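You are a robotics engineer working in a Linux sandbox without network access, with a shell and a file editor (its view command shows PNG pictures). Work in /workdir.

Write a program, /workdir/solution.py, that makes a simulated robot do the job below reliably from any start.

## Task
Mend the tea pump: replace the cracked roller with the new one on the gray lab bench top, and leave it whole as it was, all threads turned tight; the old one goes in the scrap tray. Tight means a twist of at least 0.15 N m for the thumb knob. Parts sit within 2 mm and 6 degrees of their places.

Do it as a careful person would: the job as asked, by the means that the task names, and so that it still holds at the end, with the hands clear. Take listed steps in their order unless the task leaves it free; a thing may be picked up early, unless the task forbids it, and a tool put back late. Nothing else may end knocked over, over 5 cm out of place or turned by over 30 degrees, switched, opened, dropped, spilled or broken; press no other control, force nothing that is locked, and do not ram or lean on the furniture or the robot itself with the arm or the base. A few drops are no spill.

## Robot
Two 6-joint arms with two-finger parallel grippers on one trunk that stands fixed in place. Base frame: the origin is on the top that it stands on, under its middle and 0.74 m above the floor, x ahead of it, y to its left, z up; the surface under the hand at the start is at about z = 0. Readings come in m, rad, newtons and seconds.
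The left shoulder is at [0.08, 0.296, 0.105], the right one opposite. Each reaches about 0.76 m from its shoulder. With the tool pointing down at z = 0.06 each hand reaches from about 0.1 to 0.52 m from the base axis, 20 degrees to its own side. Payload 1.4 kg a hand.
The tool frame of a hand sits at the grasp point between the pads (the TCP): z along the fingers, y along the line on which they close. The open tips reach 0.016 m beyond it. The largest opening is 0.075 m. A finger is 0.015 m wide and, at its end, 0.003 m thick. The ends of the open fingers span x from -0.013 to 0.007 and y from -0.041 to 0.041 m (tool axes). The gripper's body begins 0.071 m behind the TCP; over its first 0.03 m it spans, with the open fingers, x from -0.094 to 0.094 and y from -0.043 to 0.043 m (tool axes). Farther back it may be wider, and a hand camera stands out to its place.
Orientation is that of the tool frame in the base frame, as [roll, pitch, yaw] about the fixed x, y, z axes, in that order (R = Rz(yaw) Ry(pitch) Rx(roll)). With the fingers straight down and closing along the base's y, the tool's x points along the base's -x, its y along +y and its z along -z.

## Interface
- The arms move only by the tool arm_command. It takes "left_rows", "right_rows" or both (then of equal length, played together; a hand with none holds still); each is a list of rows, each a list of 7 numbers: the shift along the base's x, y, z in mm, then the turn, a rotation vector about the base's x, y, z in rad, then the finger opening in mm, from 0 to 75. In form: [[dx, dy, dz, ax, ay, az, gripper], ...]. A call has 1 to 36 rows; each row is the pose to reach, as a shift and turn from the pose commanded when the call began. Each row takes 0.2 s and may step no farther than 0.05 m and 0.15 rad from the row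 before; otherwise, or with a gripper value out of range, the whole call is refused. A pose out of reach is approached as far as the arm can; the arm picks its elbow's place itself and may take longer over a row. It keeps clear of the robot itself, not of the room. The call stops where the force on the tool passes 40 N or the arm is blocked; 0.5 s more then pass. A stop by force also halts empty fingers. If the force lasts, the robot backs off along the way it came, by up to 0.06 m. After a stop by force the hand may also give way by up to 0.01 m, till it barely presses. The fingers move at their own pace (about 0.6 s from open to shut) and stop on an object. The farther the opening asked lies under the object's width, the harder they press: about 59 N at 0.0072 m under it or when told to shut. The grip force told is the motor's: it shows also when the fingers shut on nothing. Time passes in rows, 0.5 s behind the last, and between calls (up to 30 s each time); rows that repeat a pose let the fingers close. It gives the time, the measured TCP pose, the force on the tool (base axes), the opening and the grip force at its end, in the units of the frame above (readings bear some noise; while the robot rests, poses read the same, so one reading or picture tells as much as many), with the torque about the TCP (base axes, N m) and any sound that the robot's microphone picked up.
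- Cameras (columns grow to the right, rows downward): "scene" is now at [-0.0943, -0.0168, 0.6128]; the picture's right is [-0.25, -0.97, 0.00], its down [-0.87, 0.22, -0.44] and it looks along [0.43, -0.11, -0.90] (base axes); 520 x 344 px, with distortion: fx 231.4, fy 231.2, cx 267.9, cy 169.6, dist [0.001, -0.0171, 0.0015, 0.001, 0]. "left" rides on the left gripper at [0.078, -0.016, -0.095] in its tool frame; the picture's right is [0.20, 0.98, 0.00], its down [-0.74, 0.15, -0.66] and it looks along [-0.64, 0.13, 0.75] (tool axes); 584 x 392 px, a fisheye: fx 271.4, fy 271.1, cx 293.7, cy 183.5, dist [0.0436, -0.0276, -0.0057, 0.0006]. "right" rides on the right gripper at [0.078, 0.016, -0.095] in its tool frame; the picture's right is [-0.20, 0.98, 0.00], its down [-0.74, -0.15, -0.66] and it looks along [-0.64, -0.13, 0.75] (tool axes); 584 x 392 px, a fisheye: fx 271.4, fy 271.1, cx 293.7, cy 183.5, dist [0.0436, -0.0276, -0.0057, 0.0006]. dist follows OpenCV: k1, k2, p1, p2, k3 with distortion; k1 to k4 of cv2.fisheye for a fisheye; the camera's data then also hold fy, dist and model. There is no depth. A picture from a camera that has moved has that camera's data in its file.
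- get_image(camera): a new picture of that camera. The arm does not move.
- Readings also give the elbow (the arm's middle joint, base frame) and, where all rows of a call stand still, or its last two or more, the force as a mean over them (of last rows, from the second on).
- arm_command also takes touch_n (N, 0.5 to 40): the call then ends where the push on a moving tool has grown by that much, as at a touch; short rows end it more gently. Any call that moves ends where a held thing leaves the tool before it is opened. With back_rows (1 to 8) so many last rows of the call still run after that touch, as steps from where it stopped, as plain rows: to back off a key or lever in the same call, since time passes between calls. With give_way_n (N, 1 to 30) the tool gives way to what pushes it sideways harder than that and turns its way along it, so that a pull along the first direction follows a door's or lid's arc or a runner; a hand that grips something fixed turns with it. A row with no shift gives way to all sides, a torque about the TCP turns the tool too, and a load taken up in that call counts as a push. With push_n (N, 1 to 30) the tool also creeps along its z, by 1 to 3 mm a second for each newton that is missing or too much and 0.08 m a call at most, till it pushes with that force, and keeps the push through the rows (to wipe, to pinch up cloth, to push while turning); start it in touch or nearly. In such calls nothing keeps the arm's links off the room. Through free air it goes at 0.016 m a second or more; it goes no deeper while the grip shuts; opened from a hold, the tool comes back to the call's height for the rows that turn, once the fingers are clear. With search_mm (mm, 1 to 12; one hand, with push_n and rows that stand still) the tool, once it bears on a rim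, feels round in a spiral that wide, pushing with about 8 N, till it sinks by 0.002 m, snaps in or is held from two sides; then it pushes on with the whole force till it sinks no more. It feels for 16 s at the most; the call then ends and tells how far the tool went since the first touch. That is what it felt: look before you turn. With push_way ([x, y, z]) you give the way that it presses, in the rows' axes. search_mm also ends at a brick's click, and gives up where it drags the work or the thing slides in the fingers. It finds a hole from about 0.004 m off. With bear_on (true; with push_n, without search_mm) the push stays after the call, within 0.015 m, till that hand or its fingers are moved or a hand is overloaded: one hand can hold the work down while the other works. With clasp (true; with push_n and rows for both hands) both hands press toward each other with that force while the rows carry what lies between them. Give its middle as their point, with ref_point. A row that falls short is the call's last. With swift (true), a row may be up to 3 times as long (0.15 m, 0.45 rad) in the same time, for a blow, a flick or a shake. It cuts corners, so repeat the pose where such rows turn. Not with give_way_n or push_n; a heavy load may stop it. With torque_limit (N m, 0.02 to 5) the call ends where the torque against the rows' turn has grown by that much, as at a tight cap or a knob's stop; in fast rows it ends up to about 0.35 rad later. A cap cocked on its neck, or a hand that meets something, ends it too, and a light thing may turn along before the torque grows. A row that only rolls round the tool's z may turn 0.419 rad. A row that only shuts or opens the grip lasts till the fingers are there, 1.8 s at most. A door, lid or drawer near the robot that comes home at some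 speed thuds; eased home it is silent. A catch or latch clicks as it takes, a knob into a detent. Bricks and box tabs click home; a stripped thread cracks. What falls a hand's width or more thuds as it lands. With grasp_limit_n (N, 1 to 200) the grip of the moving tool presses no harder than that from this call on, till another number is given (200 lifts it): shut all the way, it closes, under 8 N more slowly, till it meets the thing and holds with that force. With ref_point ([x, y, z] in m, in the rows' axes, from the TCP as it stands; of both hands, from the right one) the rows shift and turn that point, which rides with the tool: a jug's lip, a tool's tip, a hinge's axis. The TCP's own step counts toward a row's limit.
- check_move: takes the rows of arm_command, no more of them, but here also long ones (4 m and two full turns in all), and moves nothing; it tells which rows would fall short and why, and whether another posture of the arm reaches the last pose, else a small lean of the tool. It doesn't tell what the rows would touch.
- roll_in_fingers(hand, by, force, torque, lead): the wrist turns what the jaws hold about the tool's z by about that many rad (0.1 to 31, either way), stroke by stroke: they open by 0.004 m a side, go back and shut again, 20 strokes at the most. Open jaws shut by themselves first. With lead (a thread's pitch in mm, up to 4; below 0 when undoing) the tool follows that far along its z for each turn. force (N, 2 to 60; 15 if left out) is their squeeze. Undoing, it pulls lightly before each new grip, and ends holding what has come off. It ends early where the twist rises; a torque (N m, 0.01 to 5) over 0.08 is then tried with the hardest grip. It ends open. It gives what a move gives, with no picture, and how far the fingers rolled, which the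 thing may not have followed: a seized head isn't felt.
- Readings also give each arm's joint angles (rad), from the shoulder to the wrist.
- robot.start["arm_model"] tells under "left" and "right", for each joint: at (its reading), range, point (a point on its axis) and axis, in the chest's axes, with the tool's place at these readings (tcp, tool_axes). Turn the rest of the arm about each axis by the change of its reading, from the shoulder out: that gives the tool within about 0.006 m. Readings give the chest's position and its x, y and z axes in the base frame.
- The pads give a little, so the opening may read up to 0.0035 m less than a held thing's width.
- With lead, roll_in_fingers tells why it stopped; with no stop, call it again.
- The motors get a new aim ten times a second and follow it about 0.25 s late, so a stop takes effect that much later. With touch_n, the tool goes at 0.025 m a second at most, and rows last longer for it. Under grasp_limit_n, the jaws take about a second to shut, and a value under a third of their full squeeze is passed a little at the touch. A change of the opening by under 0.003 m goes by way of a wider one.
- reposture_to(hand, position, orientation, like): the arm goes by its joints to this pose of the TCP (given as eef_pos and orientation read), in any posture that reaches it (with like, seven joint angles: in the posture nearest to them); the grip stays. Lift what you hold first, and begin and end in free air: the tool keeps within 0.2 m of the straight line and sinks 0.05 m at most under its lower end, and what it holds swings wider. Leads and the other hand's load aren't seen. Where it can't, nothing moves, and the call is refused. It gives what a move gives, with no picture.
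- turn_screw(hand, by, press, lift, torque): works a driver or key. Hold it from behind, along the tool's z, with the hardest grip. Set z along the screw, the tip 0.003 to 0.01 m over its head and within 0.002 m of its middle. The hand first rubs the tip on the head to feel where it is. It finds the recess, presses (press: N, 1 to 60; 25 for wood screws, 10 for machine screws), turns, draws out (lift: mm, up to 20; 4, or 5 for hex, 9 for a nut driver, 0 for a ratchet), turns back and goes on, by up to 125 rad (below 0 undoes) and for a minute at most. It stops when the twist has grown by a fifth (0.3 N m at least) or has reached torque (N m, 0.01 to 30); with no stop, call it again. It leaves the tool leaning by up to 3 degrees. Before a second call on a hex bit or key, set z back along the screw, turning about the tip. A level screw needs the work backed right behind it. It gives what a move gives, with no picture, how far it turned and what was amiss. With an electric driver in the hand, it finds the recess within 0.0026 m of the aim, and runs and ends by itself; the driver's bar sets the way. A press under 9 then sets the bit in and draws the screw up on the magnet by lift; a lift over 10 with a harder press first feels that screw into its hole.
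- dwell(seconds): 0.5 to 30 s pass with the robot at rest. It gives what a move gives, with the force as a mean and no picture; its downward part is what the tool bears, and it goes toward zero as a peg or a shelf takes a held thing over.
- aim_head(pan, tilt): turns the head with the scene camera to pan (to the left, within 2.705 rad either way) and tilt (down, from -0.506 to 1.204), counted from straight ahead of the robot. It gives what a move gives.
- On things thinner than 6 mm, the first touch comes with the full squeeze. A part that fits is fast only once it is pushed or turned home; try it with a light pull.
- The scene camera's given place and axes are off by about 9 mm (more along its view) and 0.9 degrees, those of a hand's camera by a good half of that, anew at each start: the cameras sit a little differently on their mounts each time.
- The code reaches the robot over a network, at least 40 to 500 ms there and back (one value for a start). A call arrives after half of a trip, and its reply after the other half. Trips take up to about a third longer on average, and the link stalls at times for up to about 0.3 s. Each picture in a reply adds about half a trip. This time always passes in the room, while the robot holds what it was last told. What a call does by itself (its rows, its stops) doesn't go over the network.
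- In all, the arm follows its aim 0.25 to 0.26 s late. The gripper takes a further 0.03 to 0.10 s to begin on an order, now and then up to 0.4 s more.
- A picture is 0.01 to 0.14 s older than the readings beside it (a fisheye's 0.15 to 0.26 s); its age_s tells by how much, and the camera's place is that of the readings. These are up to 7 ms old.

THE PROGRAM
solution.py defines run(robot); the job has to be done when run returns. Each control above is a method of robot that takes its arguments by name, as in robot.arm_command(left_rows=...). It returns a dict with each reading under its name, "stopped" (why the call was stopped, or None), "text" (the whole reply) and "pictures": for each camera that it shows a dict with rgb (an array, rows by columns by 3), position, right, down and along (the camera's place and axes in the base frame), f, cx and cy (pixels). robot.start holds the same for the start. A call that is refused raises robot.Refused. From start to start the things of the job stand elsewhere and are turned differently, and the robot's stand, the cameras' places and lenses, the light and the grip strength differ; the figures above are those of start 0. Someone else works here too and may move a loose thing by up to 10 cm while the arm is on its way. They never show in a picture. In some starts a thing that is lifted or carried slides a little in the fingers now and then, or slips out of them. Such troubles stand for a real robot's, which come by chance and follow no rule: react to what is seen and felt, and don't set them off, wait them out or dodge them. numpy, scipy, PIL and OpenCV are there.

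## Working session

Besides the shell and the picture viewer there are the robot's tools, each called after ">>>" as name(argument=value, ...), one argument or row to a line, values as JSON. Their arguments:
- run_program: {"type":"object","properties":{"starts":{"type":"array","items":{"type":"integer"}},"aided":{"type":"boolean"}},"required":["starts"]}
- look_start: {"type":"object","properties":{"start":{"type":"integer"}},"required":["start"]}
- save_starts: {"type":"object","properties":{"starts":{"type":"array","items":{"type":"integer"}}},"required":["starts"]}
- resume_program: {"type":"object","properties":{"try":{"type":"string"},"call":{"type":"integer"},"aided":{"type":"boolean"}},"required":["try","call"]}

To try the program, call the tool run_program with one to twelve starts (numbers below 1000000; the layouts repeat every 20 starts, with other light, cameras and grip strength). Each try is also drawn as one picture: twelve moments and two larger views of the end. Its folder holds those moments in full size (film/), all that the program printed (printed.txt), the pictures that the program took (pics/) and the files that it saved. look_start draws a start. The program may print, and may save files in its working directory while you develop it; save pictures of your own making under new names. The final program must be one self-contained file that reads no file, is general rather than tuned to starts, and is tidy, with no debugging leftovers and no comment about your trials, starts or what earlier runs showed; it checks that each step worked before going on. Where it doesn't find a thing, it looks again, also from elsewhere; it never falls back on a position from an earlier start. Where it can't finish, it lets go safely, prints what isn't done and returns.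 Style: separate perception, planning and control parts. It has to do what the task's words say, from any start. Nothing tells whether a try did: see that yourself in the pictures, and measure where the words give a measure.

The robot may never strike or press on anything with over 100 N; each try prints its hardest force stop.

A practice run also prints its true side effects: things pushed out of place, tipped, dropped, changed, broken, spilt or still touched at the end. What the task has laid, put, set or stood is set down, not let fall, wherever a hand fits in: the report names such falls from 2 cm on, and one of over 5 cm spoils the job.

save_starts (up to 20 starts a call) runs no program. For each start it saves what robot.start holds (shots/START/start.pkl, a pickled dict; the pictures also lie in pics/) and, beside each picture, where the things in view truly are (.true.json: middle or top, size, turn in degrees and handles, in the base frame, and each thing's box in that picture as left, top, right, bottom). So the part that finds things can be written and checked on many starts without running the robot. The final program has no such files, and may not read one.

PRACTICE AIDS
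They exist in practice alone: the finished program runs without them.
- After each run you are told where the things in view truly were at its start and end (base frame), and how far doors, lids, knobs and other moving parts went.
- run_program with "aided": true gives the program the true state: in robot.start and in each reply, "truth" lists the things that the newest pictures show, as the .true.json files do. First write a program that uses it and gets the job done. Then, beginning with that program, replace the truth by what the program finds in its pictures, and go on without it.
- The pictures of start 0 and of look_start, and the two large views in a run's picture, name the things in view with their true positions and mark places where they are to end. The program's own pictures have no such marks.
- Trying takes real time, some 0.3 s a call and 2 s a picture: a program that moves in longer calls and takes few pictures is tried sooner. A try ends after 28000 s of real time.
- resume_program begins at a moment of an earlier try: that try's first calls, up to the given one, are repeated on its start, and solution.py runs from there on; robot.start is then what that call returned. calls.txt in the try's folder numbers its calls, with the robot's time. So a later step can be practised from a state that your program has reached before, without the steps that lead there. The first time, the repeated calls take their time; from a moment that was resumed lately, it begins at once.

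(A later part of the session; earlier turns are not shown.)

View /workdir/runs/034_start213/film.png

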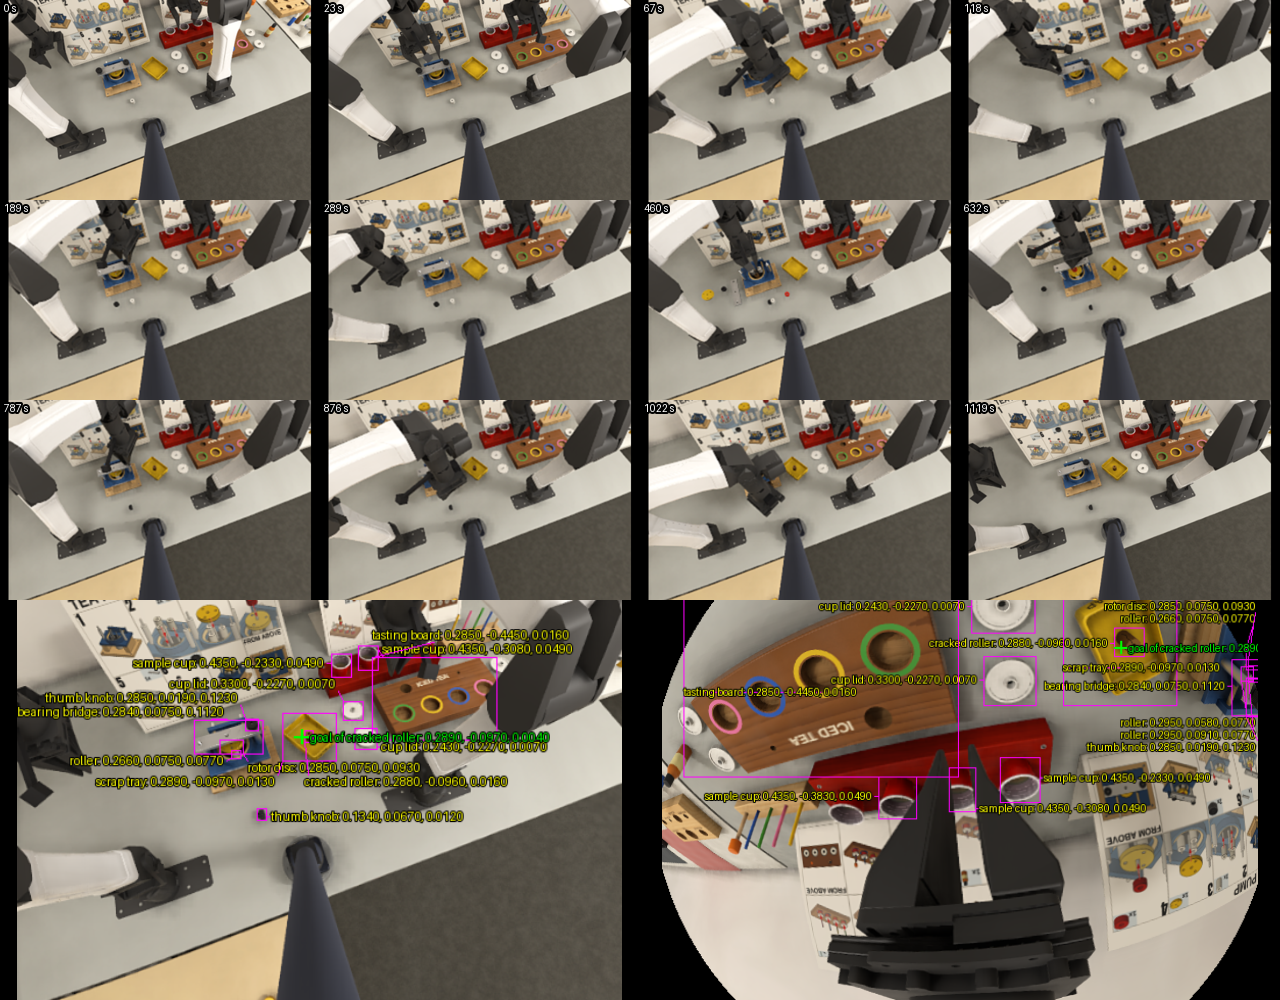

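```bash
cd /workdir && cp solution.py banked_034.py && sed -n 560,1100p solution.py
```

```text
            gain = 1 + square * (k1 + square * (k2 + square * k3))
            flat = np.stack([x * gain + 2 * p1 * x * y + p2 * (square + 2 * x * x),
                             y * gain + 2 * p2 * x * y + p1 * (square + 2 * y * y)], -1)
        return flat * self.focal + self.centre

    def _fisheye_radius(self, angle):
        return angle * np.polyval(np.r_[self.distortion[3::-1], 1], np.minimum(angle, 1.3) ** 2)

    def sees(self, points):
        return sample(self.usable, self.project(np.atleast_2d(points))[None])[0] > 0.5

    def hide(self, points, margin):
        """Marks the convex hull of world points as hidden."""
        hull = cv2.convexHull(np.round(self.project(points)).astype(np.int32))
        cv2.fillConvexPoly(self.usable, hull, 0)
        cv2.polylines(self.usable, [hull], True, 0, 2 * margin + 1)

    def moved(self, move):
        view = copy.copy(self)
        view.pose = move @ self.pose
        return view

    def without(self, bodies, margin=3):
        """The same view with these bodies masked out."""
        view = copy.copy(self)
        view.usable = self.usable.copy()
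        for body in bodies:
            for solid in body.bulk():
                view.hide(apply(body.pose, solid.corners()), margin)
        return view

    def hide_hand(self, tool, opening):
        for sign, piece in itertools.product((-1, 1), FINGER_PIECES):
            self.hide(apply(tool, on_finger(piece, sign, opening)), 2)
        self.hide(apply(tool, PALM), 4)


@dataclass
class Edges:
    """The visible outline of a body: points in its own axes, and how they lie in the picture."""

    points: np.ndarray
    pixels: np.ndarray
    normals: np.ndarray
    colours: np.ndarray
    index: np.ndarray


@dataclass
class Fit:
    pose: np.ndarray
    covariance: np.ndarray
    matched: int = 0
    traced: int = 0
    holes: float = 0.0  # the matched share of the holes' outlines

    @property
    def support(self):
        return self.matched / max(self.traced, 1)

    @property
    def evidence(self):
        return self.matched - 1.5 * (self.traced - self.matched)


def cast_rays(bodies, eye, rays):
    """How far each ray runs to each solid, and the solids' colours; the bench comes last."""
    hits = []
    for body in bodies:
        into = inverse(body.pose)
        hits += [solid.distance(apply(into, eye), rays @ into[:3, :3].T) for solid in body.solids]
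    colours = [solid.colour for body in bodies for solid in body.solids]
    return np.array(hits + [np.full(len(rays), 1e5)]), np.array(colours + ["bench"])


def trace(view, body, others):
    """The outline points of a body that are in sight and border on another colour."""
    eye = apply(inverse(body.pose), view.pose[:3, 3])
    outlines = [(number, solid.outline(eye)) for number, solid in enumerate(body.solids) if solid.traced]
    points, tangents, outward = (np.concatenate([outline[k] for _, outline in outlines]) for k in range(3))
    owner = np.concatenate([np.full(len(outline[0]), number) for number, outline in outlines])
    depth = np.linalg.norm(points - eye, axis=1)
    keep = np.ones(len(points), bool)
    for side in (-2.0, 0.0, 2.5):
        rays = unit(points + outward * (side * depth / view.focal[0])[:, None] - eye)
        hits, colours = cast_rays((body, *others), view.pose[:3, 3], rays @ body.pose[:3, :3].T)
        hits[owner, np.arange(len(points))] = np.inf
        keep &= hits.min(0) > depth - 1 - 1.5 * abs(side)
    behind = colours[hits.argmin(0)]
    keep &= (behind != colours[owner]) & (behind != "steel") & view.sees(apply(body.pose, points))
    pixels = view.project(apply(body.pose, points))
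    along = unit(view.project(apply(body.pose, points + 0.1 * tangents)) - pixels)
    normals = np.c_[-along[:, 1], along[:, 0]]
    normals *= np.sign((normals * (view.project(apply(body.pose, points + 0.1 * outward)) - pixels)).sum(1))[:, None]
    return Edges(points[keep], pixels[keep], normals[keep], colours[owner][keep], np.nonzero(keep)[0])


def edge_profiles(view, edges, steps):
    """Across each outline point: the picture's gradient, and how much it looks like that edge."""
    pixels = edges.pixels[:, None] + steps[None, :, None] * edges.normals[:, None]
    along = edges.normals[:, None, ::-1] * (1, -1)
    rgb = sum(sample(view.rgb, pixels + side * along) for side in (-1, 0, 1)) / 3
    slope = ndimage.gaussian_filter1d(rgb, 0.7 / PROFILE_STEP, axis=1, order=1) / PROFILE_STEP
    gradient = np.linalg.norm(slope, axis=2)
    score = gradient / (gradient + 3 + 0.06 * rgb.mean(2))
    for colour in set(edges.colours) & set(view.colours):
        rows = edges.colours == colour
        match = sample(view.colours[colour], pixels[rows])
        fall = -ndimage.gaussian_filter1d(match, 1.5 / PROFILE_STEP, axis=1, order=1) / PROFILE_STEP
        score[rows] *= ramp(fall, 0.01, 0.1)
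    return gradient, score * sample(view.usable, pixels)


def edge_jacobian(view, pose, edges):
    """Pixels that each outline point moves outward for a unit of each twist of the body."""
    columns = []
    for twist in np.diag([0.01] * 3 + [1e-4] * 3):
        moved = view.project(apply(twisted(pose, twist), edges.points))
        columns.append(((moved - edges.pixels) * edges.normals).sum(1) / twist.sum())
    return np.array(columns).T


def best_trial(score, jacobian, covariance, reach):
    """Of many twists drawn from the covariance, the one that puts most outline points on edges."""
    trials = TRIAL_TWISTS @ np.linalg.cholesky(covariance).T
    trials *= min(1.3, reach / 2.5 / np.std(trials[:200] @ jacobian.T))
    smooth = ndimage.gaussian_filter1d(score, reach / 12 / PROFILE_STEP, axis=1)
    smooth[:, [0, -1]] = 0
    places = np.clip(np.round((trials @ jacobian.T + reach) / PROFILE_STEP).astype(int), 0, score.shape[1] - 1)
    return trials[smooth[np.arange(len(jacobian)), places].sum(1).argmax()]


def fit_outline(view, body, covariance, others=(), reaches=(12, 5, 4), start=None):
    """Moves a body, within the covariance of its twist, till its outline lies on the picture's edges."""
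    prior = np.linalg.inv(covariance)
    result = Fit(body.pose if start is None else start, covariance)
    for reach in reaches:
        edges = trace(view, body.at(result.pose), others)
        if len(edges.points) < 8:
            return Fit(body.pose, covariance)
        steps = np.arange(-reach, reach + 0.01, PROFILE_STEP)
        gradient, score = edge_profiles(view, edges, steps)
        jacobian = edge_jacobian(view, result.pose, edges)
        twist = best_trial(score, jacobian, covariance, reach) if reach > 8 else np.zeros(6)
        left, middle, right = gradient[:, :-2], gradient[:, 1:-1], gradient[:, 2:]
        peaks = score[:, 1:-1] * ((middle >= right) & (middle > left))
        places = steps[1:-1] + PROFILE_STEP * np.clip(
            0.5 * (left - right) / np.minimum(left - 2 * middle + right, -1e-6), -1, 1)
        rows, pull = np.arange(len(jacobian)), prior @ twist_between(result.pose, body.pose)
        for width in np.geomspace(reach / 4, max(reach / 12, 0.7), 6):
            gaps = (places - (jacobian @ twist)[:, None]) / width
            chosen = (peaks * np.exp(-gaps ** 2 / 4.5)).argmax(1)
            weights = peaks[rows, chosen] / (1 + gaps[rows, chosen] ** 2) ** 2
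            information = (jacobian.T * weights) @ jacobian + prior
            twist = np.linalg.solve(information, (jacobian.T * weights) @ places[rows, chosen] + pull)
        matched, holes = weights > 0.15, edges.colours == "hole"
        result = Fit(twisted(result.pose, twist), np.linalg.inv(information), int(matched.sum()), len(rows),
                     matched[holes].sum() / max(holes.sum(), 1))
    return result


def match_colours(view, bodies, covariance, scales=(1.0, 0.35, 0.12)):
    """A rough search: the move of the bodies that best lays their colours on the picture's, and its score."""
    eye, move = view.pose[:3, 3], np.eye(4)
    for scale in scales:
        rays = unit(level_grid(move[:3, 3], 120, 7.0, 70).reshape(-1, 3) - eye)
        hits, colours = cast_rays([body.at(move @ body.pose) for body in bodies], eye, rays)
        points, colours = apply(inverse(move), eye + rays * hits.min(0)[:, None]), colours[hits.argmin(0)]
        twists = scale * TRIAL_TWISTS[:1200] @ np.linalg.cholesky(covariance).T
        trials = np.array([twisted(move, twist) for twist in twists])
        scores = []
        for colour in (name for name in view.colours if (colours == name).sum() >= 6):
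            moved = points[colours == colour] @ trials[:, :3, :3].transpose(0, 2, 1) + trials[:, None, :3, 3]
            scores.append(sample(view.match(colour) * view.usable, view.project(moved)).mean(1))
        scores = np.mean(scores, axis=0)
        move = trials[scores.argmax()]
    return move, scores.max()


# ======================================================================================
# Perception: finding things on the bench
# ======================================================================================

CELL = 2.0
FLAT = spread(4, 4, 1.2, 0.3 * DEG, 0.3 * DEG, 7 * DEG)
ASKEW = spread(4, 4, 5, 10 * DEG, 10 * DEG, 7 * DEG)
ON_POST = spread(0.4, 0.4, 2, DEG, DEG, 2 * DEG)
FAINT_EVIDENCE, CLEAR_EVIDENCE = 10, 35


def likely_poses(view, body, centre, radius, count):
    """Upright poses near a place at which the top face has its colour and its holes, the best first."""
    face = body.solids[0]
    cells = level_grid(centre, radius + 60, CELL, centre[2] + face.top)
    pixels = view.project(cells)
    seen = sample(view.usable, pixels)
    match, light = sample(view.match(face.colour), pixels) * seen, sample(view.light, pixels)
    ring = np.abs(np.linalg.norm(level_grid((0, 0), 6, CELL), axis=2) - 6) < 0.5
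    pits = ramp(cv2.erode(light, ring.astype(np.uint8)) - light, 0, 0.2) * seen
    pits = cv2.GaussianBlur(cv2.dilate(pits, np.ones((3, 3))), (0, 0), 0.6)

    yaws = np.arange(0, max(body.period, DEG), (3 if body.holes() else 10) * DEG)
    best, best_yaw = np.zeros(seen.shape), np.zeros(seen.shape)
    for yaw in yaws:
        outside = face.beside(apply(upright(0, 0, 0, -yaw), level_grid((0, 0), 110, CELL)))
        inner, outer = outside < -1, (outside > 3) & (outside < 11)
        score = cv2.filter2D(match, -1, inner / inner.sum() - outer / outer.sum())
        offsets = [apply(upright(0, 0, 0, yaw), (*hole.centre, 0))[1::-1] / CELL for hole in body.holes()]
        if offsets:
            score += 0.7 * np.min([ndimage.shift(pits, -np.round(offset), order=0) for offset in offsets], axis=0)
        best, best_yaw = np.maximum(best, score), np.where(score > best, yaw, best_yaw)

    best[np.linalg.norm(cells[..., :2] - np.asarray(centre)[:2], axis=2) > radius] = 0
    poses = []
    while len(poses) < count and best.max() > 0.15:
        peak = np.unravel_index(best.argmax(), best.shape)
        poses.append(upright(*cells[peak][:2], centre[2], best_yaw[peak]))
        best[np.linalg.norm(cells - cells[peak], axis=2) < 20] = 0
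    return poses


def refine(view, part, others, freedom):
    """Fits a part that is about where it is thought to be. The freedom is that of its middle, in the world's axes."""
    covariance = carried(freedom, shifted(part.pose, -part.middle()))
    reaches = (20, 10, 4, 3) if freedom is ASKEW and part.period else (10, 4, 3)
    fit = fit_outline(view, part, covariance, others, reaches)
    if part.period and isinstance(part.solids[0], Cylinder) and fit.support > 0.4 and fit.holes < 0.6:
        turned = [part.at(fit.pose @ upright(0, 0, 0, yaw)) for yaw in np.linspace(-0.5, 0.5, 15) * part.period]
        trials = [fit_outline(view, guess, covariance, others, (6, 3)) for guess in turned]
        fit = max(trials, key=lambda trial: trial.matched)
    return fit


def floor_under(points, bodies):
    """The height of the highest upward face at each point's place."""
    return np.max([np.where(solid.beside(apply(inverse(body.pose), points)) < 0, body.pose[2, 3] + solid.top, 0)
                   for body in bodies for solid in body.bulk()], axis=0)


def fit_resting(view, part, others):
    """Fits a part as resting flat on what is under it or, if it is adrift and that is clearly better, askew."""
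    if part.askew():
        return refine(view, part, others, ASKEW)
    foot = (*part.middle()[:2], floor_under(part.middle(), others) if part.adrift else 0.0)
    flat = refine(view, part.at(part.put_on(foot, squared(part.pose))), others, FLAT)
    if not part.adrift or flat.support > 0.85:
        return flat
    askew = refine(view, part, others, ASKEW)
    return askew if askew.support > max(0.6, flat.support + 0.12) else flat


def colour_share(view, match, points, others):
    """How well those of some points that are in sight match a colour; 0 if too few are in sight."""
    eye = view.pose[:3, 3]
    hits, _ = cast_rays(others, eye, unit(points - eye))
    points = points[view.sees(points) & (hits.min(0) > np.linalg.norm(points - eye, axis=1))]
    return sample(match, view.project(points)[None]).mean() if len(points) >= 8 else 0.0


def credible(view, part, fit, others):
    """Whether a fit is more than chance edges: it is above the bench, has the part's colour and shows its holes."""
    face, part = part.solids[0], part.at(fit.pose)
    if part.levels().min() < -3.5 or (fit.holes < 0.3 and not part.tumbles):
        return False
    spokes = apply(part.pose, face.corners()) - part.middle()
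    points = np.vstack([part.middle() + share * spokes for share in (0.2, 0.4, 0.6, 0.8)])
    match = view.gray() if face.colour in ("white", "metal") else view.match(face.colour)
    return colour_share(view, match, points, others) > 0.75


def convincing(fit, part):
    """A part that may lie anyhow takes more evidence than one that stands on the bench."""
    return fit is not None and (fit.evidence > CLEAR_EVIDENCE or not part.adrift)


def likeliest(fits):
    return max((fit for fit in fits if fit is not None), key=lambda fit: fit.evidence, default=None)


def resting_poses(view, part, glimpse, others):
    """All the poses in which a part may rest to appear in a view where it was glimpsed."""
    if not part.adrift:
        return [glimpse]
    eye = view.pose[:3, 3] - part.height * UP
    ray = glimpse[:3, 3] - eye
    feet = eye + np.outer(np.arange(0, STUD_TIP, 0.5) - eye[2], ray / ray[2])
    turns = [glimpse] + [attitude(yaw, tilt) for tilt in part.tumbles
                         for yaw in np.arange(12 if tilt == QUARTER else 1) * 30 * DEG]
    poses = [part.put_on(foot, turned) for foot in feet[np.abs(floor_under(feet, others) - feet[:, 2]) < 0.25]
             for turned in turns]
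    if part.tumbles:
        return poses
    slants = [(0, 0, 0, *(30 * DEG * heading(yaw))) for yaw in np.arange(8) * 45 * DEG]
    return poses + [twisted(pose, slant) for pose in poses for slant in slants]


def find_pump(view, bodies):
    """The pose of the robot's base in the world, from a view that is placed in the base frame; or None."""
    for guess in likely_poses(view, PUMP, (280, 0, 0), 330, 15):
        base = make_pose(-guess[:3, 3])
        for _ in range(2):
            move, score = match_colours(view.moved(base), bodies, spread(14, 14, 0.1, 1e-4, 1e-4, 15 * DEG))
            base = inverse(move) @ base
        if score > 0.72:
            fit = fit_outline(view.moved(base), PUMP, spread(3, 3, 0.1, 1e-4, 1e-4, 3 * DEG), bodies[1:], (4, 3))
            return inverse(fit.pose) @ base
    return None


def sight_pump(view, covariance, others):
    """Fits the pump in a hand's view, first by its colours if it may lie far from where it is expected."""
    if np.trace(covariance[3:, 3:]) < DEG ** 2:
        return fit_outline(view, PUMP, covariance, others, (10, 5, 4))
    start, _ = match_colours(view, [PUMP, *others], covariance)
    return fit_outline(view, PUMP, covariance, others, (20, 10, 5, 4), start)


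def brownness(view, roller, others):
    """How much of what is in sight of a roller's top is brown."""
    points = apply(roller.pose, [6 * heading(angle) + roller.height * UP for angle in np.arange(24) * 15 * DEG])
    return colour_share(view, view.match("wood"), points, others)


class Workplace:
    """What is known of the bench: where the things of the job are, and where else it is bare."""

    CELL, RADIUS = 4.0, 560.0

    def __init__(self):
        self.knobs = [KNOB.seated_at(stud, KNOB_SEAT) for stud in STUDS]
        self.bridge = BRIDGE.seated_at(SHAFT, BRIDGE_SEAT)
        self.collar = COLLAR.seated_at(SHAFT, COLLAR_SEAT)
        self.disc = DISC.seated_at(SHAFT, DISC_SEAT)
        self.rollers = [ROLLER.seated_at(pin, ROLLER_SEAT) for pin in PINS]
        self.cracked_roller, self.new_roller, self.tray = replace(CRACKED), replace(ROLLER), replace(TRAY)
        self.cells = level_grid((0, 0), self.RADIUS, self.CELL)
        self.bare = np.zeros(self.cells.shape[:2], bool)
        self.known = np.zeros_like(self.bare)
        self.depth = self.clutter = np.zeros(self.bare.shape)  # how far inside other things, and how high these may be

    def bodies(self, *left_out):
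        every = (PUMP, *self.knobs, self.bridge, self.collar, self.disc, *self.rollers, self.new_roller, self.tray)
        return [TRAY_SHELL.at(body.pose) if body is self.tray else body
                for body in every if body.pose is not None and body not in left_out]

    def mark_cracked(self, roller):
        self.rollers[self.rollers.index(roller)] = self.cracked_roller
        self.cracked_roller.pose = self.cracked_roller.seat = self.new_roller.seat = roller.seat

    def in_tray(self, part):
        x, y, z = part.middle()
        return z < self.tray.height and self.tray.clearance((x, y, self.tray.middle()[2])) < -6

    def glimpses(self, view, part, centre, radius):
        """Places round a centre where a view shows something like a part, and where no other thing was before."""
        others, face = self.bodies(part), part.solids[0]
        if part.adrift:
            others = [body for body in others if isinstance(body, Part) and body.solids[0].colour == face.colour]
        poses = likely_poses(view.without(others, 1), part, centre, radius, 12)
        half_width = -face.beside(np.zeros(3))
        return [pose for pose in poses if self.look_up(self.depth, pose[:3, 3]) < half_width + 10][:5]

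    def search(self, view, part, centre, radius):
        """The best fit of a part that a view shows within some way of a place, or None."""
        others, glimpses, fits = self.bodies(part), self.glimpses(view, part, (*centre[:2], 0), radius), []
        if part.adrift and np.linalg.norm(centre[:2]) < radius:
            glimpses += self.glimpses(view, part, (0, 0, DISC_SEAT), 90)
            fits = [refine(view, part.at(raised(part.seat, lift)), others, ON_POST)
                    for lift in np.arange(0, part.tips[0] - part.seat[2, 3] + 3, 4.5)]
        fits += [fit_resting(view, part.at(pose), others)
                 for glimpse in glimpses for pose in resting_poses(view, part, glimpse, others)]
        return likeliest(fit for fit in fits if fit.evidence > FAINT_EVIDENCE
                         and (not part.adrift or credible(view, part, fit, others)))

    def follow(self, view, part):
        """The pose of a part that should be where it was last seen but may have been moved, or None."""
        fit = fit_resting(view, part, self.bodies(part))
        elsewhere = None if fit.support > 0.75 else self.search(view, part, part.middle(), 130)
        if convincing(elsewhere, part):
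            fit = likeliest((fit, elsewhere))
        return fit.pose if fit.support > 0.45 else None

    def map_bench(self, view):
        """Adds the bare bench in a view. Unknown things are taken to be tall if they are large."""
        pixels = view.project(self.cells)
        brush = np.linalg.norm(level_grid((0, 0), 14, self.CELL), axis=2) < 14
        patches = ndimage.binary_opening(sample(view.bare(), pixels) > 0.5, brush)
        self.bare |= ndimage.binary_propagation(self.distance_to(~patches) > 40, mask=patches)
        self.known |= sample(view.usable - view.without(self.bodies(), 5).usable, pixels) > 0.5
        self.depth = self.distance_to(self.bare | self.known)
        large = self.distance_to(self.depth > 45) < 65
        self.clutter = np.minimum(np.where(large, 175 + 1.2 * self.depth, 3 * self.depth), 250) * ~self.known

    def block_under(self, part):
        self.bare &= part.clearance(self.cells + part.middle()[2] * UP) > 10

    def burial(self, points):
        """How deep the deepest of some points comes into the clutter, with a margin."""
        return (self.look_up(self.clutter, points) + 25 - np.maximum(points[:, 2], 25)).clip(0, 200).max()

    def intrusion(self, points):
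        """How far some points would push the clutter aside."""
        return self.look_up(self.depth, points[points[:, 2] < self.look_up(self.clutter, points)]).max(initial=0)

    def distance_to(self, cells):
        return self.CELL * ndimage.distance_transform_edt(~cells)

    def look_up(self, grid, points):
        indices = np.round((points[..., :2] + self.RADIUS) / self.CELL).astype(int).clip(0, len(grid) - 1)
        return grid[indices[..., 1], indices[..., 0]]

    def room(self, *left_out):
        """For each cell, the distance to the nearest thing on the bench."""
        room = self.distance_to(~self.bare)
        return np.min([room] + [body.clearance(self.cells + 4 * UP) for body in self.bodies(*left_out)], axis=0)


# ======================================================================================
# Perception: where a hand truly is
# ======================================================================================

JOINTS = [0, 1, 3, 4, 5, 6]


def tool_down(position, yaw):
    """A tool pose with the fingers straight down and the hand's camera looking toward the yaw."""
    return upright(*position, yaw) @ np.diag([-1.0, 1.0, -1.0, 1.0])


def pinching(point, yaw, lean=0.0):
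    """The tool pose that has a point between the fingertips, leaning about the line on which they close."""
    return tool_down(point + 5 * abs(np.sin(lean)) * UP, yaw) @ make_pose(turn=(0, -lean, 0)) @ make_pose(-PINCH)


class ArmModel:
    """An arm's kinematics, with a Kalman filter for the errors of its readings.

    The errors are: a twist of the whole arm about the pump (6) and about its own foot (6), the
    zeros of the joints (6), the sag of two wrist joints (2) and a twist of the tool (6).
    """

    PRIOR = spread(*[15, 12, 1, 0.1 * DEG, 0.1 * DEG, 2 * DEG], *[4] * 3, *[DEG] * 3, *[1.2 * DEG] * 3,
                   *[2.2 * DEG] * 3, 0.01 * DEG, 0.01 * DEG, *[0.5] * 3, *[0.25 * DEG] * 3)
    PLAY = spread(*[0.5] * 3, *[0.15 * DEG] * 3)

    def __init__(self, description, chest, base):
        self.zero = np.array(description["at"])[JOINTS]
        self.low, self.high = (np.array(description["range"])[JOINTS] + (0.03, -0.03)).T
        self.points = np.array(description["point"])[JOINTS] * 1000 + chest
        self.axes = unit(np.array(description["axis"], float)[JOINTS])
        self.tool_at_zero = make_pose(np.array(description["tcp"]) * 1000 + chest,
                                      turn_vector(np.array(description["tool_axes"]).T))
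        self.base = base
        self.errors, self.covariance = np.zeros(len(self.PRIOR)), self.PRIOR

    def chain(self, joints):
        """The tool's pose in the base frame, and a point and the axis of each joint."""
        link, points, axes = np.eye(4), [], []
        for point, axis, angle in zip(self.points, self.axes, joints - self.zero):
            step = make_pose(point, axis * angle)
            step[:3, 3] -= step[:3, :3] @ point
            link = link @ step
            points.append(link[:3, :3] @ point + link[:3, 3])
            axes.append(link[:3, :3] @ axis)
        return link @ self.tool_at_zero, np.array(points), np.array(axes)

    def read_pose(self, joints):
        return self.chain(joints)[0]

    def true_pose(self, joints, errors=None):
        errors = self.errors if errors is None else errors
        tool, points, axes = self.chain(joints)
        lever = apply(tool, (-40, 0, -100)) - points[3:5]
        angles = joints + errors[12:18]
        angles[3:5] += errors[18:20] * (lever[:, 0] * axes[3:5, 1] - lever[:, 1] * axes[3:5, 0])
        foot = twisted(make_pose(self.points[0]), errors[6:12]) @ make_pose(-self.points[0])
        return twisted(twisted(np.eye(4), errors[:6]) @ self.base @ foot @ self.read_pose(angles), errors[20:])

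    def _approach(self, forward, frame, goal, joints, margin):
        """Damped Newton steps toward a pose. At a joint's limit the place is kept and the tool leans."""
        weights = np.array([1.0] * 3 + [12.0] * 3)
        low, high = self.low + margin, self.high - margin
        joints = np.clip(joints, low, high)
        for _ in range(25):
            pose = forward(joints)
            shift, turn = goal[:3, 3] - pose[:3, 3], turn_vector(goal[:3, :3] @ pose[:3, :3].T)
            miss = np.r_[frame.T @ shift, frame.T @ turn] * weights
            tool, points, axes = self.chain(joints)
            jacobian = np.c_[np.cross(axes, tool[:3, 3] - points), axes].T * weights[:, None]
            damping = (1e-3 + 0.02 * miss @ miss) * np.eye(6)
            for _ in range(3):
                step = np.linalg.solve(jacobian.T @ jacobian + damping, jacobian.T @ miss)
                blocked = np.where(step > 0, joints >= high, joints <= low) & (step != 0)
                if not blocked.any():
                    break
                jacobian[:, blocked] = 0
            joints = np.clip(joints + step / max(1, np.abs(step).max() / 0.4), low, high)
            if np.abs(step).max() < 3e-4:
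                break
        return joints

    def joints_of_reading(self, pose, rough_joints):
        return self._approach(self.read_pose, np.eye(3), pose, rough_joints, -1.0)

    def trunk(self):
        """The pose of the robot's base, as far as this arm has learnt it."""
        return twisted(np.eye(4), self.errors[:6]) @ self.base

    def foot(self):
        return apply(self.trunk(), self.points[0])

    def bearing(self, position):
        """The direction in which the arm reaches out to a place."""
        offset = np.asarray(position)[:2] - self.foot()[:2]
        return np.arctan2(offset[1], offset[0])

    def roll(self, tool):
        """How far the wrist is rolled at a tool pose."""
        return wrap(yaw_of(tool) + np.pi - self.bearing(apply(tool, ROLL_AXIS - 130 * UP)))

    def solve(self, goal):
        """Joint readings at which the tool truly is at the goal, or as near as it gets."""
        roll = self.roll(goal)
        swing = wrap(yaw_of(goal) + np.pi - roll - yaw_of(self.base))
        guess = np.array([swing * np.sign(self.axes[0, 2]), 0.3, 1.6, 1.24, np.pi / 2, roll * np.sign(self.axes[5, 2])])
        return self._approach(self.true_pose, self.base[:3, :3], goal, guess, 0.06 * ramp(goal[2, 3], 145, 175))

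    def skin(self, tool, opening):
        """Points all over the hand, the wrist and the forearm, in tool axes."""
        return np.vstack([hand_skin(opening), apply(upright(*ROLL_AXIS, self.roll(tool)), WRIST_SKIN)])

    def leeway(self, goal):
        """How far the joints stay from their limits at a pose; negative if it is out of reach."""
        joints = self.solve(goal)
        miss = twist_between(goal, self.true_pose(joints))
        return np.minimum(joints - self.low, self.high - joints).min() - np.linalg.norm(miss * ([0.02] * 3 + [1] * 3))

    def _sensitivity(self, joints, errors):
        """How the world seems to move, seen from the hand, with each error."""
        pose = self.true_pose(joints, errors)
        steps = np.sqrt(np.diag(self.PRIOR)) * 1e-3
```

```bash
cd /workdir && sed -n 1100,1560p solution.py
```

```text
        steps = np.sqrt(np.diag(self.PRIOR)) * 1e-3
        return np.array([twist_between(np.eye(4), pose @ inverse(self.true_pose(joints, errors + step)))
                         for step in np.diag(steps)]).T / steps

    def uncertainty(self, joints, play=1.0):
        sensitivity = self._sensitivity(joints, self.errors)
        at_tool = sensitivity[:, -6:]
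        return sensitivity @ self.covariance @ sensitivity.T + play ** 2 * at_tool @ self.PLAY @ at_tool.T

    def learn(self, joints, tool, noise):
        """Takes in a sighting of the tool's true pose."""
        errors = self.errors
        for _ in range(3):
            sensitivity = self._sensitivity(joints, errors)
            at_tool = sensitivity[:, -6:]
            total = sensitivity @ self.covariance @ sensitivity.T + at_tool @ self.PLAY @ at_tool.T + noise
            gain = self.covariance @ sensitivity.T @ np.linalg.inv(total)
            surprise = twist_between(np.eye(4), self.true_pose(joints, errors) @ inverse(tool))
            errors = self.errors + gain @ (surprise + sensitivity @ (errors - self.errors))
        self.errors, self.covariance = errors, self.covariance - gain @ total @ gain.T


# ======================================================================================
# Planning: which hand, how it is turned, which way it goes and where parts are laid down
# ======================================================================================

YAW_STEP = 15 * DEG
YAWS = YAW_STEP * np.arange(24)
LEANS = DEG * np.array([0, 8, 16, 24, -12, 32, -24, -31])
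STEEP_LEANS = DEG * np.array([42, -38])  # from one to the other, the hand turns a tumbled part up
STROKE = 120 * DEG
CLEAR_HEIGHT = 142.0  # whatever is above this passes over the pump
MAST_BERTH, FOOT_BERTH = 160.0, 175.0  # this far from the mast and from its arm's foot, a hand may turn freely
TRAVEL_STEP, TURN_STEP = 30.0, 0.11  # mm and rad a row
NO_ROOM = 100.0  # the cost of a parking place that is not clear
CLOSE_SHAVE = 30.0  # the cost of a pose that does not keep the usual distance from things
TRIED_BEFORE = 5.0  # the cost of a grasp like one that has come to nothing
TURNED_ROUND = 4.0  # the cost of fitting a part that is not round otherwise than it was


@dataclass
class Grasp:
    hand: object
    yaw: float  # of the tool, from the part's own x
    lean: float
    offset: tuple = (0, 0)  # from the usual place: along the part's own y, and up

    def tool(self, part):
        by_the_ends = part.on_side() and abs(np.sin(self.yaw)) < 0.5
        along, up = self.offset
        point = apply(part.pose, (0, along, part.height / 2 if by_the_ends else part.pinch)) + up * UP
        turn = turn_vector(part.pose[:3, :3]) if part.askew() else yaw_of(squared(part.pose)) * UP
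        return make_pose(point, turn) @ pinching(np.zeros(3), self.yaw, self.lean)

    def turned(self, angle):
        return replace(self, yaw=self.yaw + angle)


def fitting_poses(part, pose):
    """All poses in which a part serves as in this one, each with its cost."""
    return [(TURNED_ROUND if yaw and part.period else 0.0, swung(pose, yaw))
            for yaw in YAWS[::max(1, round(part.period / YAW_STEP))]]


def lift_needed(part):
    """How far a part goes straight up before it may swing."""
    return max(5.0, part.tips[0] + 8 - part.pose[2, 3]) if part.on_post() else 35.0


class Planner:
    def __init__(self, workplace, hands):
        self.workplace, self.hands = workplace, hands
        self.failures = []  # tool poses at which a grasp has come to nothing

    def _gaps(self, hand, points, bodies=()):
        """How far each point of a hand is from some bodies and from the rest of the robot."""
        obstacles = [*bodies, MAST.at(hand.model.trunk()), PEDESTAL.at(upright(*hand.model.foot()[:2], 0))]
        obstacles += [RESTING_ARM.at(other.rest_pose()) for other in self.hands if other is not hand]
        return np.min([body.clearance(points) for body in obstacles], axis=0)

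    def _risk(self, hand, tool):
        """A grade of how near to tall things a hand comes that is high up."""
        points = apply(tool, hand.model.skin(tool, WIDE_OPEN))
        return self.workplace.burial(points - 50 * UP) // 25 + 3 * (self._gaps(hand, points).min() < 5)

    def crossing(self, hand, start, end):
        """Poses by which a hand crosses over, turning as the wrist allows, drawn in as far as tall things demand."""
        model = hand.model
        rolled = model.roll(end) - model.roll(start)
        turn = rolled + wrap(yaw_of(end) - yaw_of(start) - rolled)

        def kept(wrist, centre, least, most):
            offset = (wrist[:3, 3] - centre) * (1, 1, 0)
            return shifted(wrist, unit(offset) * np.clip(np.linalg.norm(offset), least, most) - offset)

        def route(reach):
            first, last = (kept(tool @ make_pose(ROLL_AXIS), model.foot(), 0, reach) for tool in (start, end))
            shares = np.linspace(0, 1, int(1.2 * max(apart(first, last) / TRAVEL_STEP, abs(turn) / TURN_STEP)) + 2)
            wrists = [swung(part_way(first, swung(last, -turn), share), share * turn) for share in shares]
            for centre, berth in ((model.foot(), FOOT_BERTH), (model.trunk()[:3, 3], MAST_BERTH)):
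                wrists = [kept(wrist, centre, berth, np.inf) for wrist in wrists]
            return [wrist @ make_pose(-ROLL_AXIS) for wrist in wrists]

        routes = [route(reach) for reach in (np.inf, 380, 330, 280, 230)]
        return min(routes, key=lambda tools: max(self._risk(hand, tool) for tool in tools))

    def vantage(self, hand, place, twist, height):
        """A free pose high up from which a hand's camera overlooks a place."""
        foot, bearing = hand.model.foot(), hand.model.bearing(place[:3, 3])
        tools = [tool_down((*(foot + reach * heading(bearing))[:2], height), bearing + twist)
                 for reach in np.arange(np.clip(apart(place, make_pose(foot)), 190, 350), 160, -20)]
        return min(tools, key=lambda tool: self._risk(hand, tool))

    def strain(self, hand, tool, part, moved):
        """How awkward a tool pose at a part is; infinite where it is out of reach or in collision."""
        model = hand.model
        skin = model.skin(tool, part.gape)
        points, behind_tips = apply(tool, skin), (TIP_REACH - skin[:, 2]).clip(0, 90)
        gaps = self._gaps(hand, points, self.workplace.bodies(moved)) - 0.1 * behind_tips
        if (gaps + 0.06 * behind_tips).min() < 0.3 or points[behind_tips > 30, 2].min() < 4:
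            return np.inf
        leeway = model.leeway(tool)
        if part.on_post():
            leeway = min(leeway, model.leeway(raised(tool, lift_needed(part))))
        if leeway < -0.005:
            return np.inf
        reach = apart(tool @ make_pose(ROLL_AXIS), make_pose(model.foot()))
        crowding = 5 * ramp(gaps, 10, 0).mean() + (CLOSE_SHAVE - 3 * gaps.min() if gaps.min() < 0 else 0.0)
        clutter = 0.04 * self.workplace.burial(points) + 0.08 * self.workplace.intrusion(points)
        repeats = sum(ramp(difference(tool, failure), 30, 0) for failure in self.failures)
        return (crowding + clutter + TRIED_BEFORE * repeats + 2 * ramp(leeway, 0.1, 0) + 10 * abs(tool[2, 1])
                + 0.15 * model.roll(tool) ** 2 + 1.5 * ramp(reach, 380, 500))

    def _strains(self, grasp, part, moved):
        """The strain of a grasp at each yaw; on a thread, the worst over a whole stroke."""
        allowed = np.ones(len(YAWS), bool)
        if isinstance(part.solids[0], Box):
            allowed = np.abs(np.sin(YAWS)) > 0.99
        elif part.on_side():
            allowed = (np.sin(YAWS) * np.sign(grasp.lean) if grasp.lean in STEEP_LEANS else np.cos(4 * YAWS)) > 0.99
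        strains = np.full(len(YAWS), np.inf)
        tools = [replace(grasp, yaw=yaw).tool(part) for yaw in YAWS[allowed]]
        strains[allowed] = [self.strain(grasp.hand, tool, part, moved) for tool in tools]
        if part.threaded and part.on_post():
            strains = ndimage.maximum_filter1d(strains, round(STROKE / YAW_STEP) + 1, mode="wrap")
        return strains

    @staticmethod
    def _styles(part, parking):
        """The leans and offsets with which a part may be gripped, with their costs, the best first."""
        styles = [(6 * max(lean, -2 * lean), lean, (0, 0)) for lean in LEANS]
        if parking and not part.on_post():
            offsets = [(0, 3)] + [(along, 0) for along in (-25, 25, -50, 50) if isinstance(part.solids[0], Box)]
            styles += [(cost + 8, lean, offset) for cost, lean, _ in styles for offset in offsets]
        if parking and part.tumbled():
            styles = [(-10.0, lean, (0, 0)) for lean in STEEP_LEANS] + styles
        return styles

    def grasp(self, part, goal=None):
        """The easiest grasp of a part with which it can also be put at the goal or else be parked, or None."""
        best, least = None, np.inf if goal is None else CLOSE_SHAVE
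        detours = {hand: 0.0 if goal is not None else self._parking_places(hand, part)[0][0] for hand in self.hands}
        for (cost, lean, offset), hand in itertools.product(self._styles(part, goal is None), self.hands):
            cost, grasp = cost + 0.3 * hand.resting + detours[hand], Grasp(hand, 0.0, lean, offset)
            if cost >= least:
                continue
            costs = cost + self._strains(grasp, part, part)
            if goal is not None and costs.min() < least:
                there, options = self._strains(grasp, part.at(goal), part), fitting_poses(part, goal)
                costs += np.min([extra + np.roll(there, -number * len(YAWS) // len(options))
                                 for number, (extra, _) in enumerate(options)], axis=0)
            for index in np.argsort(costs):
                if costs[index] < least and hand.may_go(grasp.turned(YAWS[index]).tool(part)):
                    best, least = grasp.turned(YAWS[index]), costs[index]
        return best

    def stroke(self, knob, grasp):
        """The grasp, turned to the middle of the easiest stroke at the knob's seat."""
        return replace(grasp, yaw=YAWS[self._strains(grasp, knob.at(knob.seat), knob).argmin()])

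    def release(self, hand, options):
        """Of (cost, pose) options for the part in a hand, the cheapest first, the easiest pose; or None."""
        best, least = None, NO_ROOM
        for cost, pose in options:
            if cost >= least:
                break
            tool, placed = pose @ inverse(hand.hold), hand.load.at(pose)
            cost += self.strain(hand, tool, placed, hand.load)
            if cost < least and placed.tumbled():
                cost += min(self._strains(Grasp(hand, 0.0, lean), placed, hand.load).min() for lean in STEEP_LEANS)
            if cost < least and hand.may_go(tool):
                best, least = pose, cost
        return best

    def _parking_places(self, hand, part):
        """Costs, spots and yaws for a part on the bench, the best first: near the pump, with room all round."""
        room, spots = self.workplace.room(part), self.workplace.cells[::4, ::4].reshape(-1, 3)
        outward = (spots - hand.model.foot()) * (1, 1, 0)
        reach = np.linalg.norm(outward, axis=1)
        ahead, aside, _ = apply(inverse(hand.model.trunk()), spots).T
        clutter = self.workplace.look_up(self.workplace.clutter, spots + 100 * unit(outward))
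        trouble = (np.linalg.norm(spots, axis=1) / 60 + 2 * ramp(np.abs(reach - 290), 50, 140)
                   + 1.5 * ramp(ahead, 250, 400) + 3 * ramp(np.hypot(ahead, aside), 200, 120)
                   + 2 * ramp(clutter, 100, 200))
        handy = (np.abs(reach - 300) < 130) & (ahead > 90)
        spots, trouble = spots[handy], trouble[handy]
        footprint = level_grid((0, 0), 90, 7.0).reshape(-1, 3)
        footprint = footprint[part.solids[0].beside(footprint) < (30 if part.tumbled() else 12)]
        options = []
        for yaw in YAWS[::2]:
            spare = self.workplace.look_up(room, spots[:, None] + apply(upright(0, 0, 0, yaw), footprint)).min(1)
            costs = trouble + 1.5 * ramp(spare, 30, 8) + NO_ROOM * (spare < 8)
            options += [(cost, spot, yaw) for cost, spot in zip(costs, spots)]
        return sorted(options, key=lambda option: option[0])[:900]

    def parking(self, hand):
        """Costs and poses on the bare bench for the part in a hand, as upright as the hand can set it down."""
        part = hand.load
        leans = np.linspace(*STEEP_LEANS, 81)
        turns = [pinching(np.zeros(3), 0.0, lean) @ hand.hold for lean in leans]
        tilts = np.array([tilt_of(pose) for pose in turns])
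        turned = turns[np.argmin(np.abs(wrap(tilts, QUARTER)) + 0.4 * tilts + 0.15 * np.abs(leans))]
        return ((cost, part.put_on(spot, swung(turned, yaw - yaw_of(squared(turned)))))
                for cost, spot, yaw in self._parking_places(hand, part))


# ======================================================================================
# Control: one hand
# ======================================================================================

MAX_ROWS = 36
RESTING_GAPE = 12.0
LIGHT_GRIP, FIRM_GRIP, HARDEST_GRIP = 18.0, 45.0, 200.0
FRESH_HOLD = spread(1.2, 0.4, 0.7, 0.5 * DEG, DEG, 1.5 * DEG)
SLID_HOLD = spread(4.0, 0.5, 3.0, 0.7 * DEG, 7 * DEG, 4 * DEG)


class Mishap(Exception):
    """Something went otherwise than planned; another attempt may mend it."""


class OutOfReach(Mishap):
    """A move has not been begun because the arm could not follow it."""


class Link:
    """The robot and its newest readings."""

    def __init__(self, robot):
        self.robot, self.readings = robot, dict(robot.start)

    def call(self, control, **arguments):
        try:
            reply = getattr(self.robot, control)(**arguments)
        except self.robot.Refused as refusal:
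            raise Mishap(f"{control} was refused: {refusal}") from refusal
        self.readings.update(reply)
        return reply

    def view(self, camera):
        return View(self.call("get_image", camera=camera)["pictures"][camera])


def told_pose(readings, side):
    turn = Rotation.from_euler("xyz", readings[f"{side}_orientation"])
    return make_pose(np.array(readings[f"{side}_eef_pos"]) * 1000, turn.as_rotvec())


class Hand:
    """Moves one hand in true world poses, and keeps track of its calibration and of what it holds."""

    def __init__(self, link, side, planner, base):
        self.link, self.side, self.planner, self.workplace = link, side, planner, planner.workplace
        start = link.robot.start
        self.model = ArmModel(start["arm_model"][side], np.array(start["chest position"]) * 1000, base)
        self.aim = self.reading = told_pose(link.readings, side)
        self.mount = self.given_mount = inverse(told_pose(start, side)) @ View(start["pictures"][side]).pose
        self.correction, self.anchored = np.eye(4), False
        self.grip, self.resting = self.opening(), False
        self.load = self.hold = self.expected_hold = None

    def value(self, name):
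        return np.array(self.link.readings[f"{self.side}_{name}"], float)

    def opening(self):
        return min(1000 * float(self.value("gripper_width")), WIDE_OPEN)

    def _joints(self, reading):
        return self.model.joints_of_reading(reading, self.value("joint angles")[JOINTS])

    def pose(self):
        """Where the tool truly is."""
        return self.model.true_pose(self._joints(self.reading)) @ self.correction

    def aimed_pose(self):
        return self.model.true_pose(self._joints(self.aim)) @ self.correction

    def rest_pose(self):
        return self.model.base @ tool_down((*(self.model.points[0, :2] + (190, 0)), 185), 0.0)

    # Looking

    def calibrate_camera(self):
        """Finds how the camera sits on the hand from the outline of the open fingers."""
        view = self.link.view(self.side)
        view.pose = self.given_mount
        fit = fit_outline(view, Body(finger_outline(self.opening()), np.eye(4)), spread(5, 4, 6, *[0.35 * DEG] * 3),
                          reaches=(40, 20, 12, 6, 4, 4))
        if fit.support > 0.7:
            self.mount = inverse(fit.pose) @ self.given_mount
        return fit.support > 0.7

    def look(self, pressing=False):
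        """Takes a picture, places it in the world by the pump, and checks how the load sits."""
        view = self.link.view(self.side)
        self.reading = view.pose @ inverse(self.given_mount)
        joints = self._joints(self.reading)
        tool = self.model.true_pose(joints)
        view.pose = tool @ self.mount
        view.hide_hand(tool, self.opening())
        load = [self.load.at(tool @ self.hold)] if self.load else []
        fit = sight_pump(view.without(load, 5), self.model.uncertainty(joints, 2.0 if pressing else 1.0),
                         self.workplace.bodies(PUMP, self.load))
        self.anchored = fit.matched >= 60 and fit.support > 0.65
        if self.anchored:
            tool = inverse(fit.pose) @ tool
            view.pose = tool @ self.mount
            if not pressing:
                self.model.learn(joints, tool, 4 * fit.covariance)
        self.correction = inverse(self.model.true_pose(joints)) @ tool
        if self.load:
            self._check_hold(view, tool)
        return view

    def _check_hold(self, view, tool):
        expected, others = self.load.at(tool @ self.expected_hold), self.workplace.bodies(self.load)
        from_pinch = make_pose(-PINCH) @ self.expected_hold
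        fit = fit_outline(view, expected, carried(FRESH_HOLD, from_pinch), others, (9, 4, 3), tool @ self.hold)
        if fit.support < 0.75:
            wider = fit_outline(view, expected, carried(SLID_HOLD, from_pinch), others, (24, 10, 4, 3))
            if wider.matched > max(15, fit.matched) and wider.support > max(0.6, fit.support + 0.12):
                fit, self.expected_hold = wider, inverse(tool) @ wider.pose
        if fit.matched >= 12 and fit.support > 0.5:
            self.hold = inverse(tool) @ fit.pose
        self.load.pose = tool @ self.hold

    # Moving

    def _row(self, aim, grip):
        shift, turn = (aim - self.aim)[:3, 3], turn_vector(aim[:3, :3] @ self.aim[:3, :3].T)
        return [round(float(value), 6) for value in (*shift, *turn, grip)]

    def _send(self, steps, **options):
        """Commands (aim, grip) steps and checks that the load is still held. Tells of a stop, if there was one."""
        reply = self.link.call("arm_command", **{f"{self.side}_rows": [self._row(*step) for step in steps]}, **options)
        stopped = reply["stopped"] or ("out of reach" if "out of reach" in reply["text"] else None)
        self.reading, (self.aim, self.grip) = told_pose(reply, self.side), steps[-1]
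        if stopped:
            self.aim = self.reading
        if self.load:
            part = self.load
            part.pose = self.pose() @ self.hold
            if not self.grips(part):
                self.load = None
                raise Mishap(f"the {part.name} left the fingers")
        return stopped

    def _aim_for(self, pose):
        joints = self.model.solve(pose @ inverse(self.correction))
        if np.linalg.norm((self.model.true_pose(joints) @ self.correction - pose)[:3, 3]) > 10:
            raise OutOfReach(f"the way is out of the {self.side} hand's reach")
        return self.model.read_pose(joints)

    def play(self, poses, grips, **options):
        """Runs the tool through true poses, one a row. Tells why the call was stopped, if it was."""
        aims = [self._aim_for(pose) for pose in poses]
        turn_step, self.resting = 0.44 if options.get("swift") else 0.148, False
        steps = [(aim, grip) for start, end, grip in zip([self.aim] + aims, aims, grips)
                 for aim in between(start, end, 48, turn_step)]
        for first in range(0, len(steps), MAX_ROWS):
            stopped = self._send(steps[first:first + MAX_ROWS], **options)
            if stopped:
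                return stopped
        return None

    def move(self, *goals, step=TRAVEL_STEP, grip=None):
        """Moves straight through the goals, by at most step mm a row. A new grip begins after the first goal."""
        legs = [between(start, goal, step, TURN_STEP) for start, goal in zip((self.aimed_pose(), *goals), goals)]
        later = [*itertools.chain(*legs[1:]), *goals[-1:] * 3]
        grips = [self.grip] * len(legs[0]) + [self.grip if grip is None else grip] * len(later)
        stopped = self.play(legs[0] + later, grips)
        if stopped:
            raise Mishap(f"the {self.side} hand was stopped: {stopped}")

    def _move_freely(self, *goals, **options):
        """Rows count from the robot's own aim, which is not told; in free air the tool rests on it on average."""
        self.move(*goals, **options)
        self.aim = twisted(self.aim, 0.25 * twist_between(self.aim, self.reading))

    def nudge(self, goal, step):
        """A short move that makes up for the way by which the tool now trails its aim."""
        self.move(goal @ inverse(self.reading) @ self.aim, step=step)

    def settle(self, goal, tolerance):
        """Nudges the tool till it is at the goal."""
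        for _ in range(4):
            miss = apply(self.pose(), PINCH) - apply(goal, PINCH)
            if np.linalg.norm(miss * (1, 1, 0.6)) < tolerance:
                break
            self.nudge(goal, TRAVEL_STEP)

    def rise(self, start, height, step):
        self._move_freely(start, raised(start, height), step=step)

    def over(self, tool):
        """The pose above a tool pose in which the hand and its load pass over the pump."""
        levels = np.r_[apply(tool, hand_skin(SHUT))[:, 2], self.load.at(tool @ self.hold).levels() if self.load else []]
        return raised(tool, max(0.0, CLEAR_HEIGHT - levels.min()))

    def _way_over(self, goal):
        start, end = self.over(self.aimed_pose()), self.over(goal)
        return [start, *map(self.over, self.planner.crossing(self, start, end)), end]

    def travel(self, goal, grip=None):
        """Goes up, across and down to a pose."""
        self._move_freely(*self._way_over(goal), goal, grip=grip)

    def may_go(self, goal):
        """Whether the robot's body leaves room for the hand at a pose and a little way round it."""
        wrist = goal @ make_pose(-100 * UP)
        if min(apart(wrist, make_pose(self.model.foot())), apart(wrist, self.model.trunk())) > 185:
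            return True
        poses = self._way_over(goal)[::-3][::-1] + [shifted(goal, 5 * heading(yaw) - 3 * UP) for yaw in YAWS[::6]]
        rows = [self._row(self.model.read_pose(self.model.solve(pose)), self.grip) for pose in poses]
        return "body" not in self.link.call("check_move", **{f"{self.side}_rows": rows})["text"]

    def back_off(self):
        """Lets go of whatever is not its load, and goes straight up into the clear."""
        if not self.load:
            self.set_grip(self.grip or min(self.opening() + 12, WIDE_OPEN))
        self._move_freely(self.pose(), self.over(self.pose()), step=6)

    def rest(self):
        if not self.resting:
            self.travel(self.rest_pose(), RESTING_GAPE)
            self.resting = True

    # Gripping

    def set_grip(self, opening, **options):
        self._send([(self.aim, opening)] * 2, **options)

    def grips(self, part):
        return -4.5 < self.opening() - part.span(self.pose()) < 2

    def take_hold(self, part, grasp):
        """Shuts the fingers on a part. They centre it and square it up."""
        self.set_grip(SHUT, grasp_limit_n=FIRM_GRIP)
        if not self.grips(part):
            raise Mishap(f"the fingers shut to {self.opening():.1f} mm instead of on the {part.name}")
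        offset = twist_between(self.pose(), grasp.tool(part))[:3] * (1, 0, 1)
```

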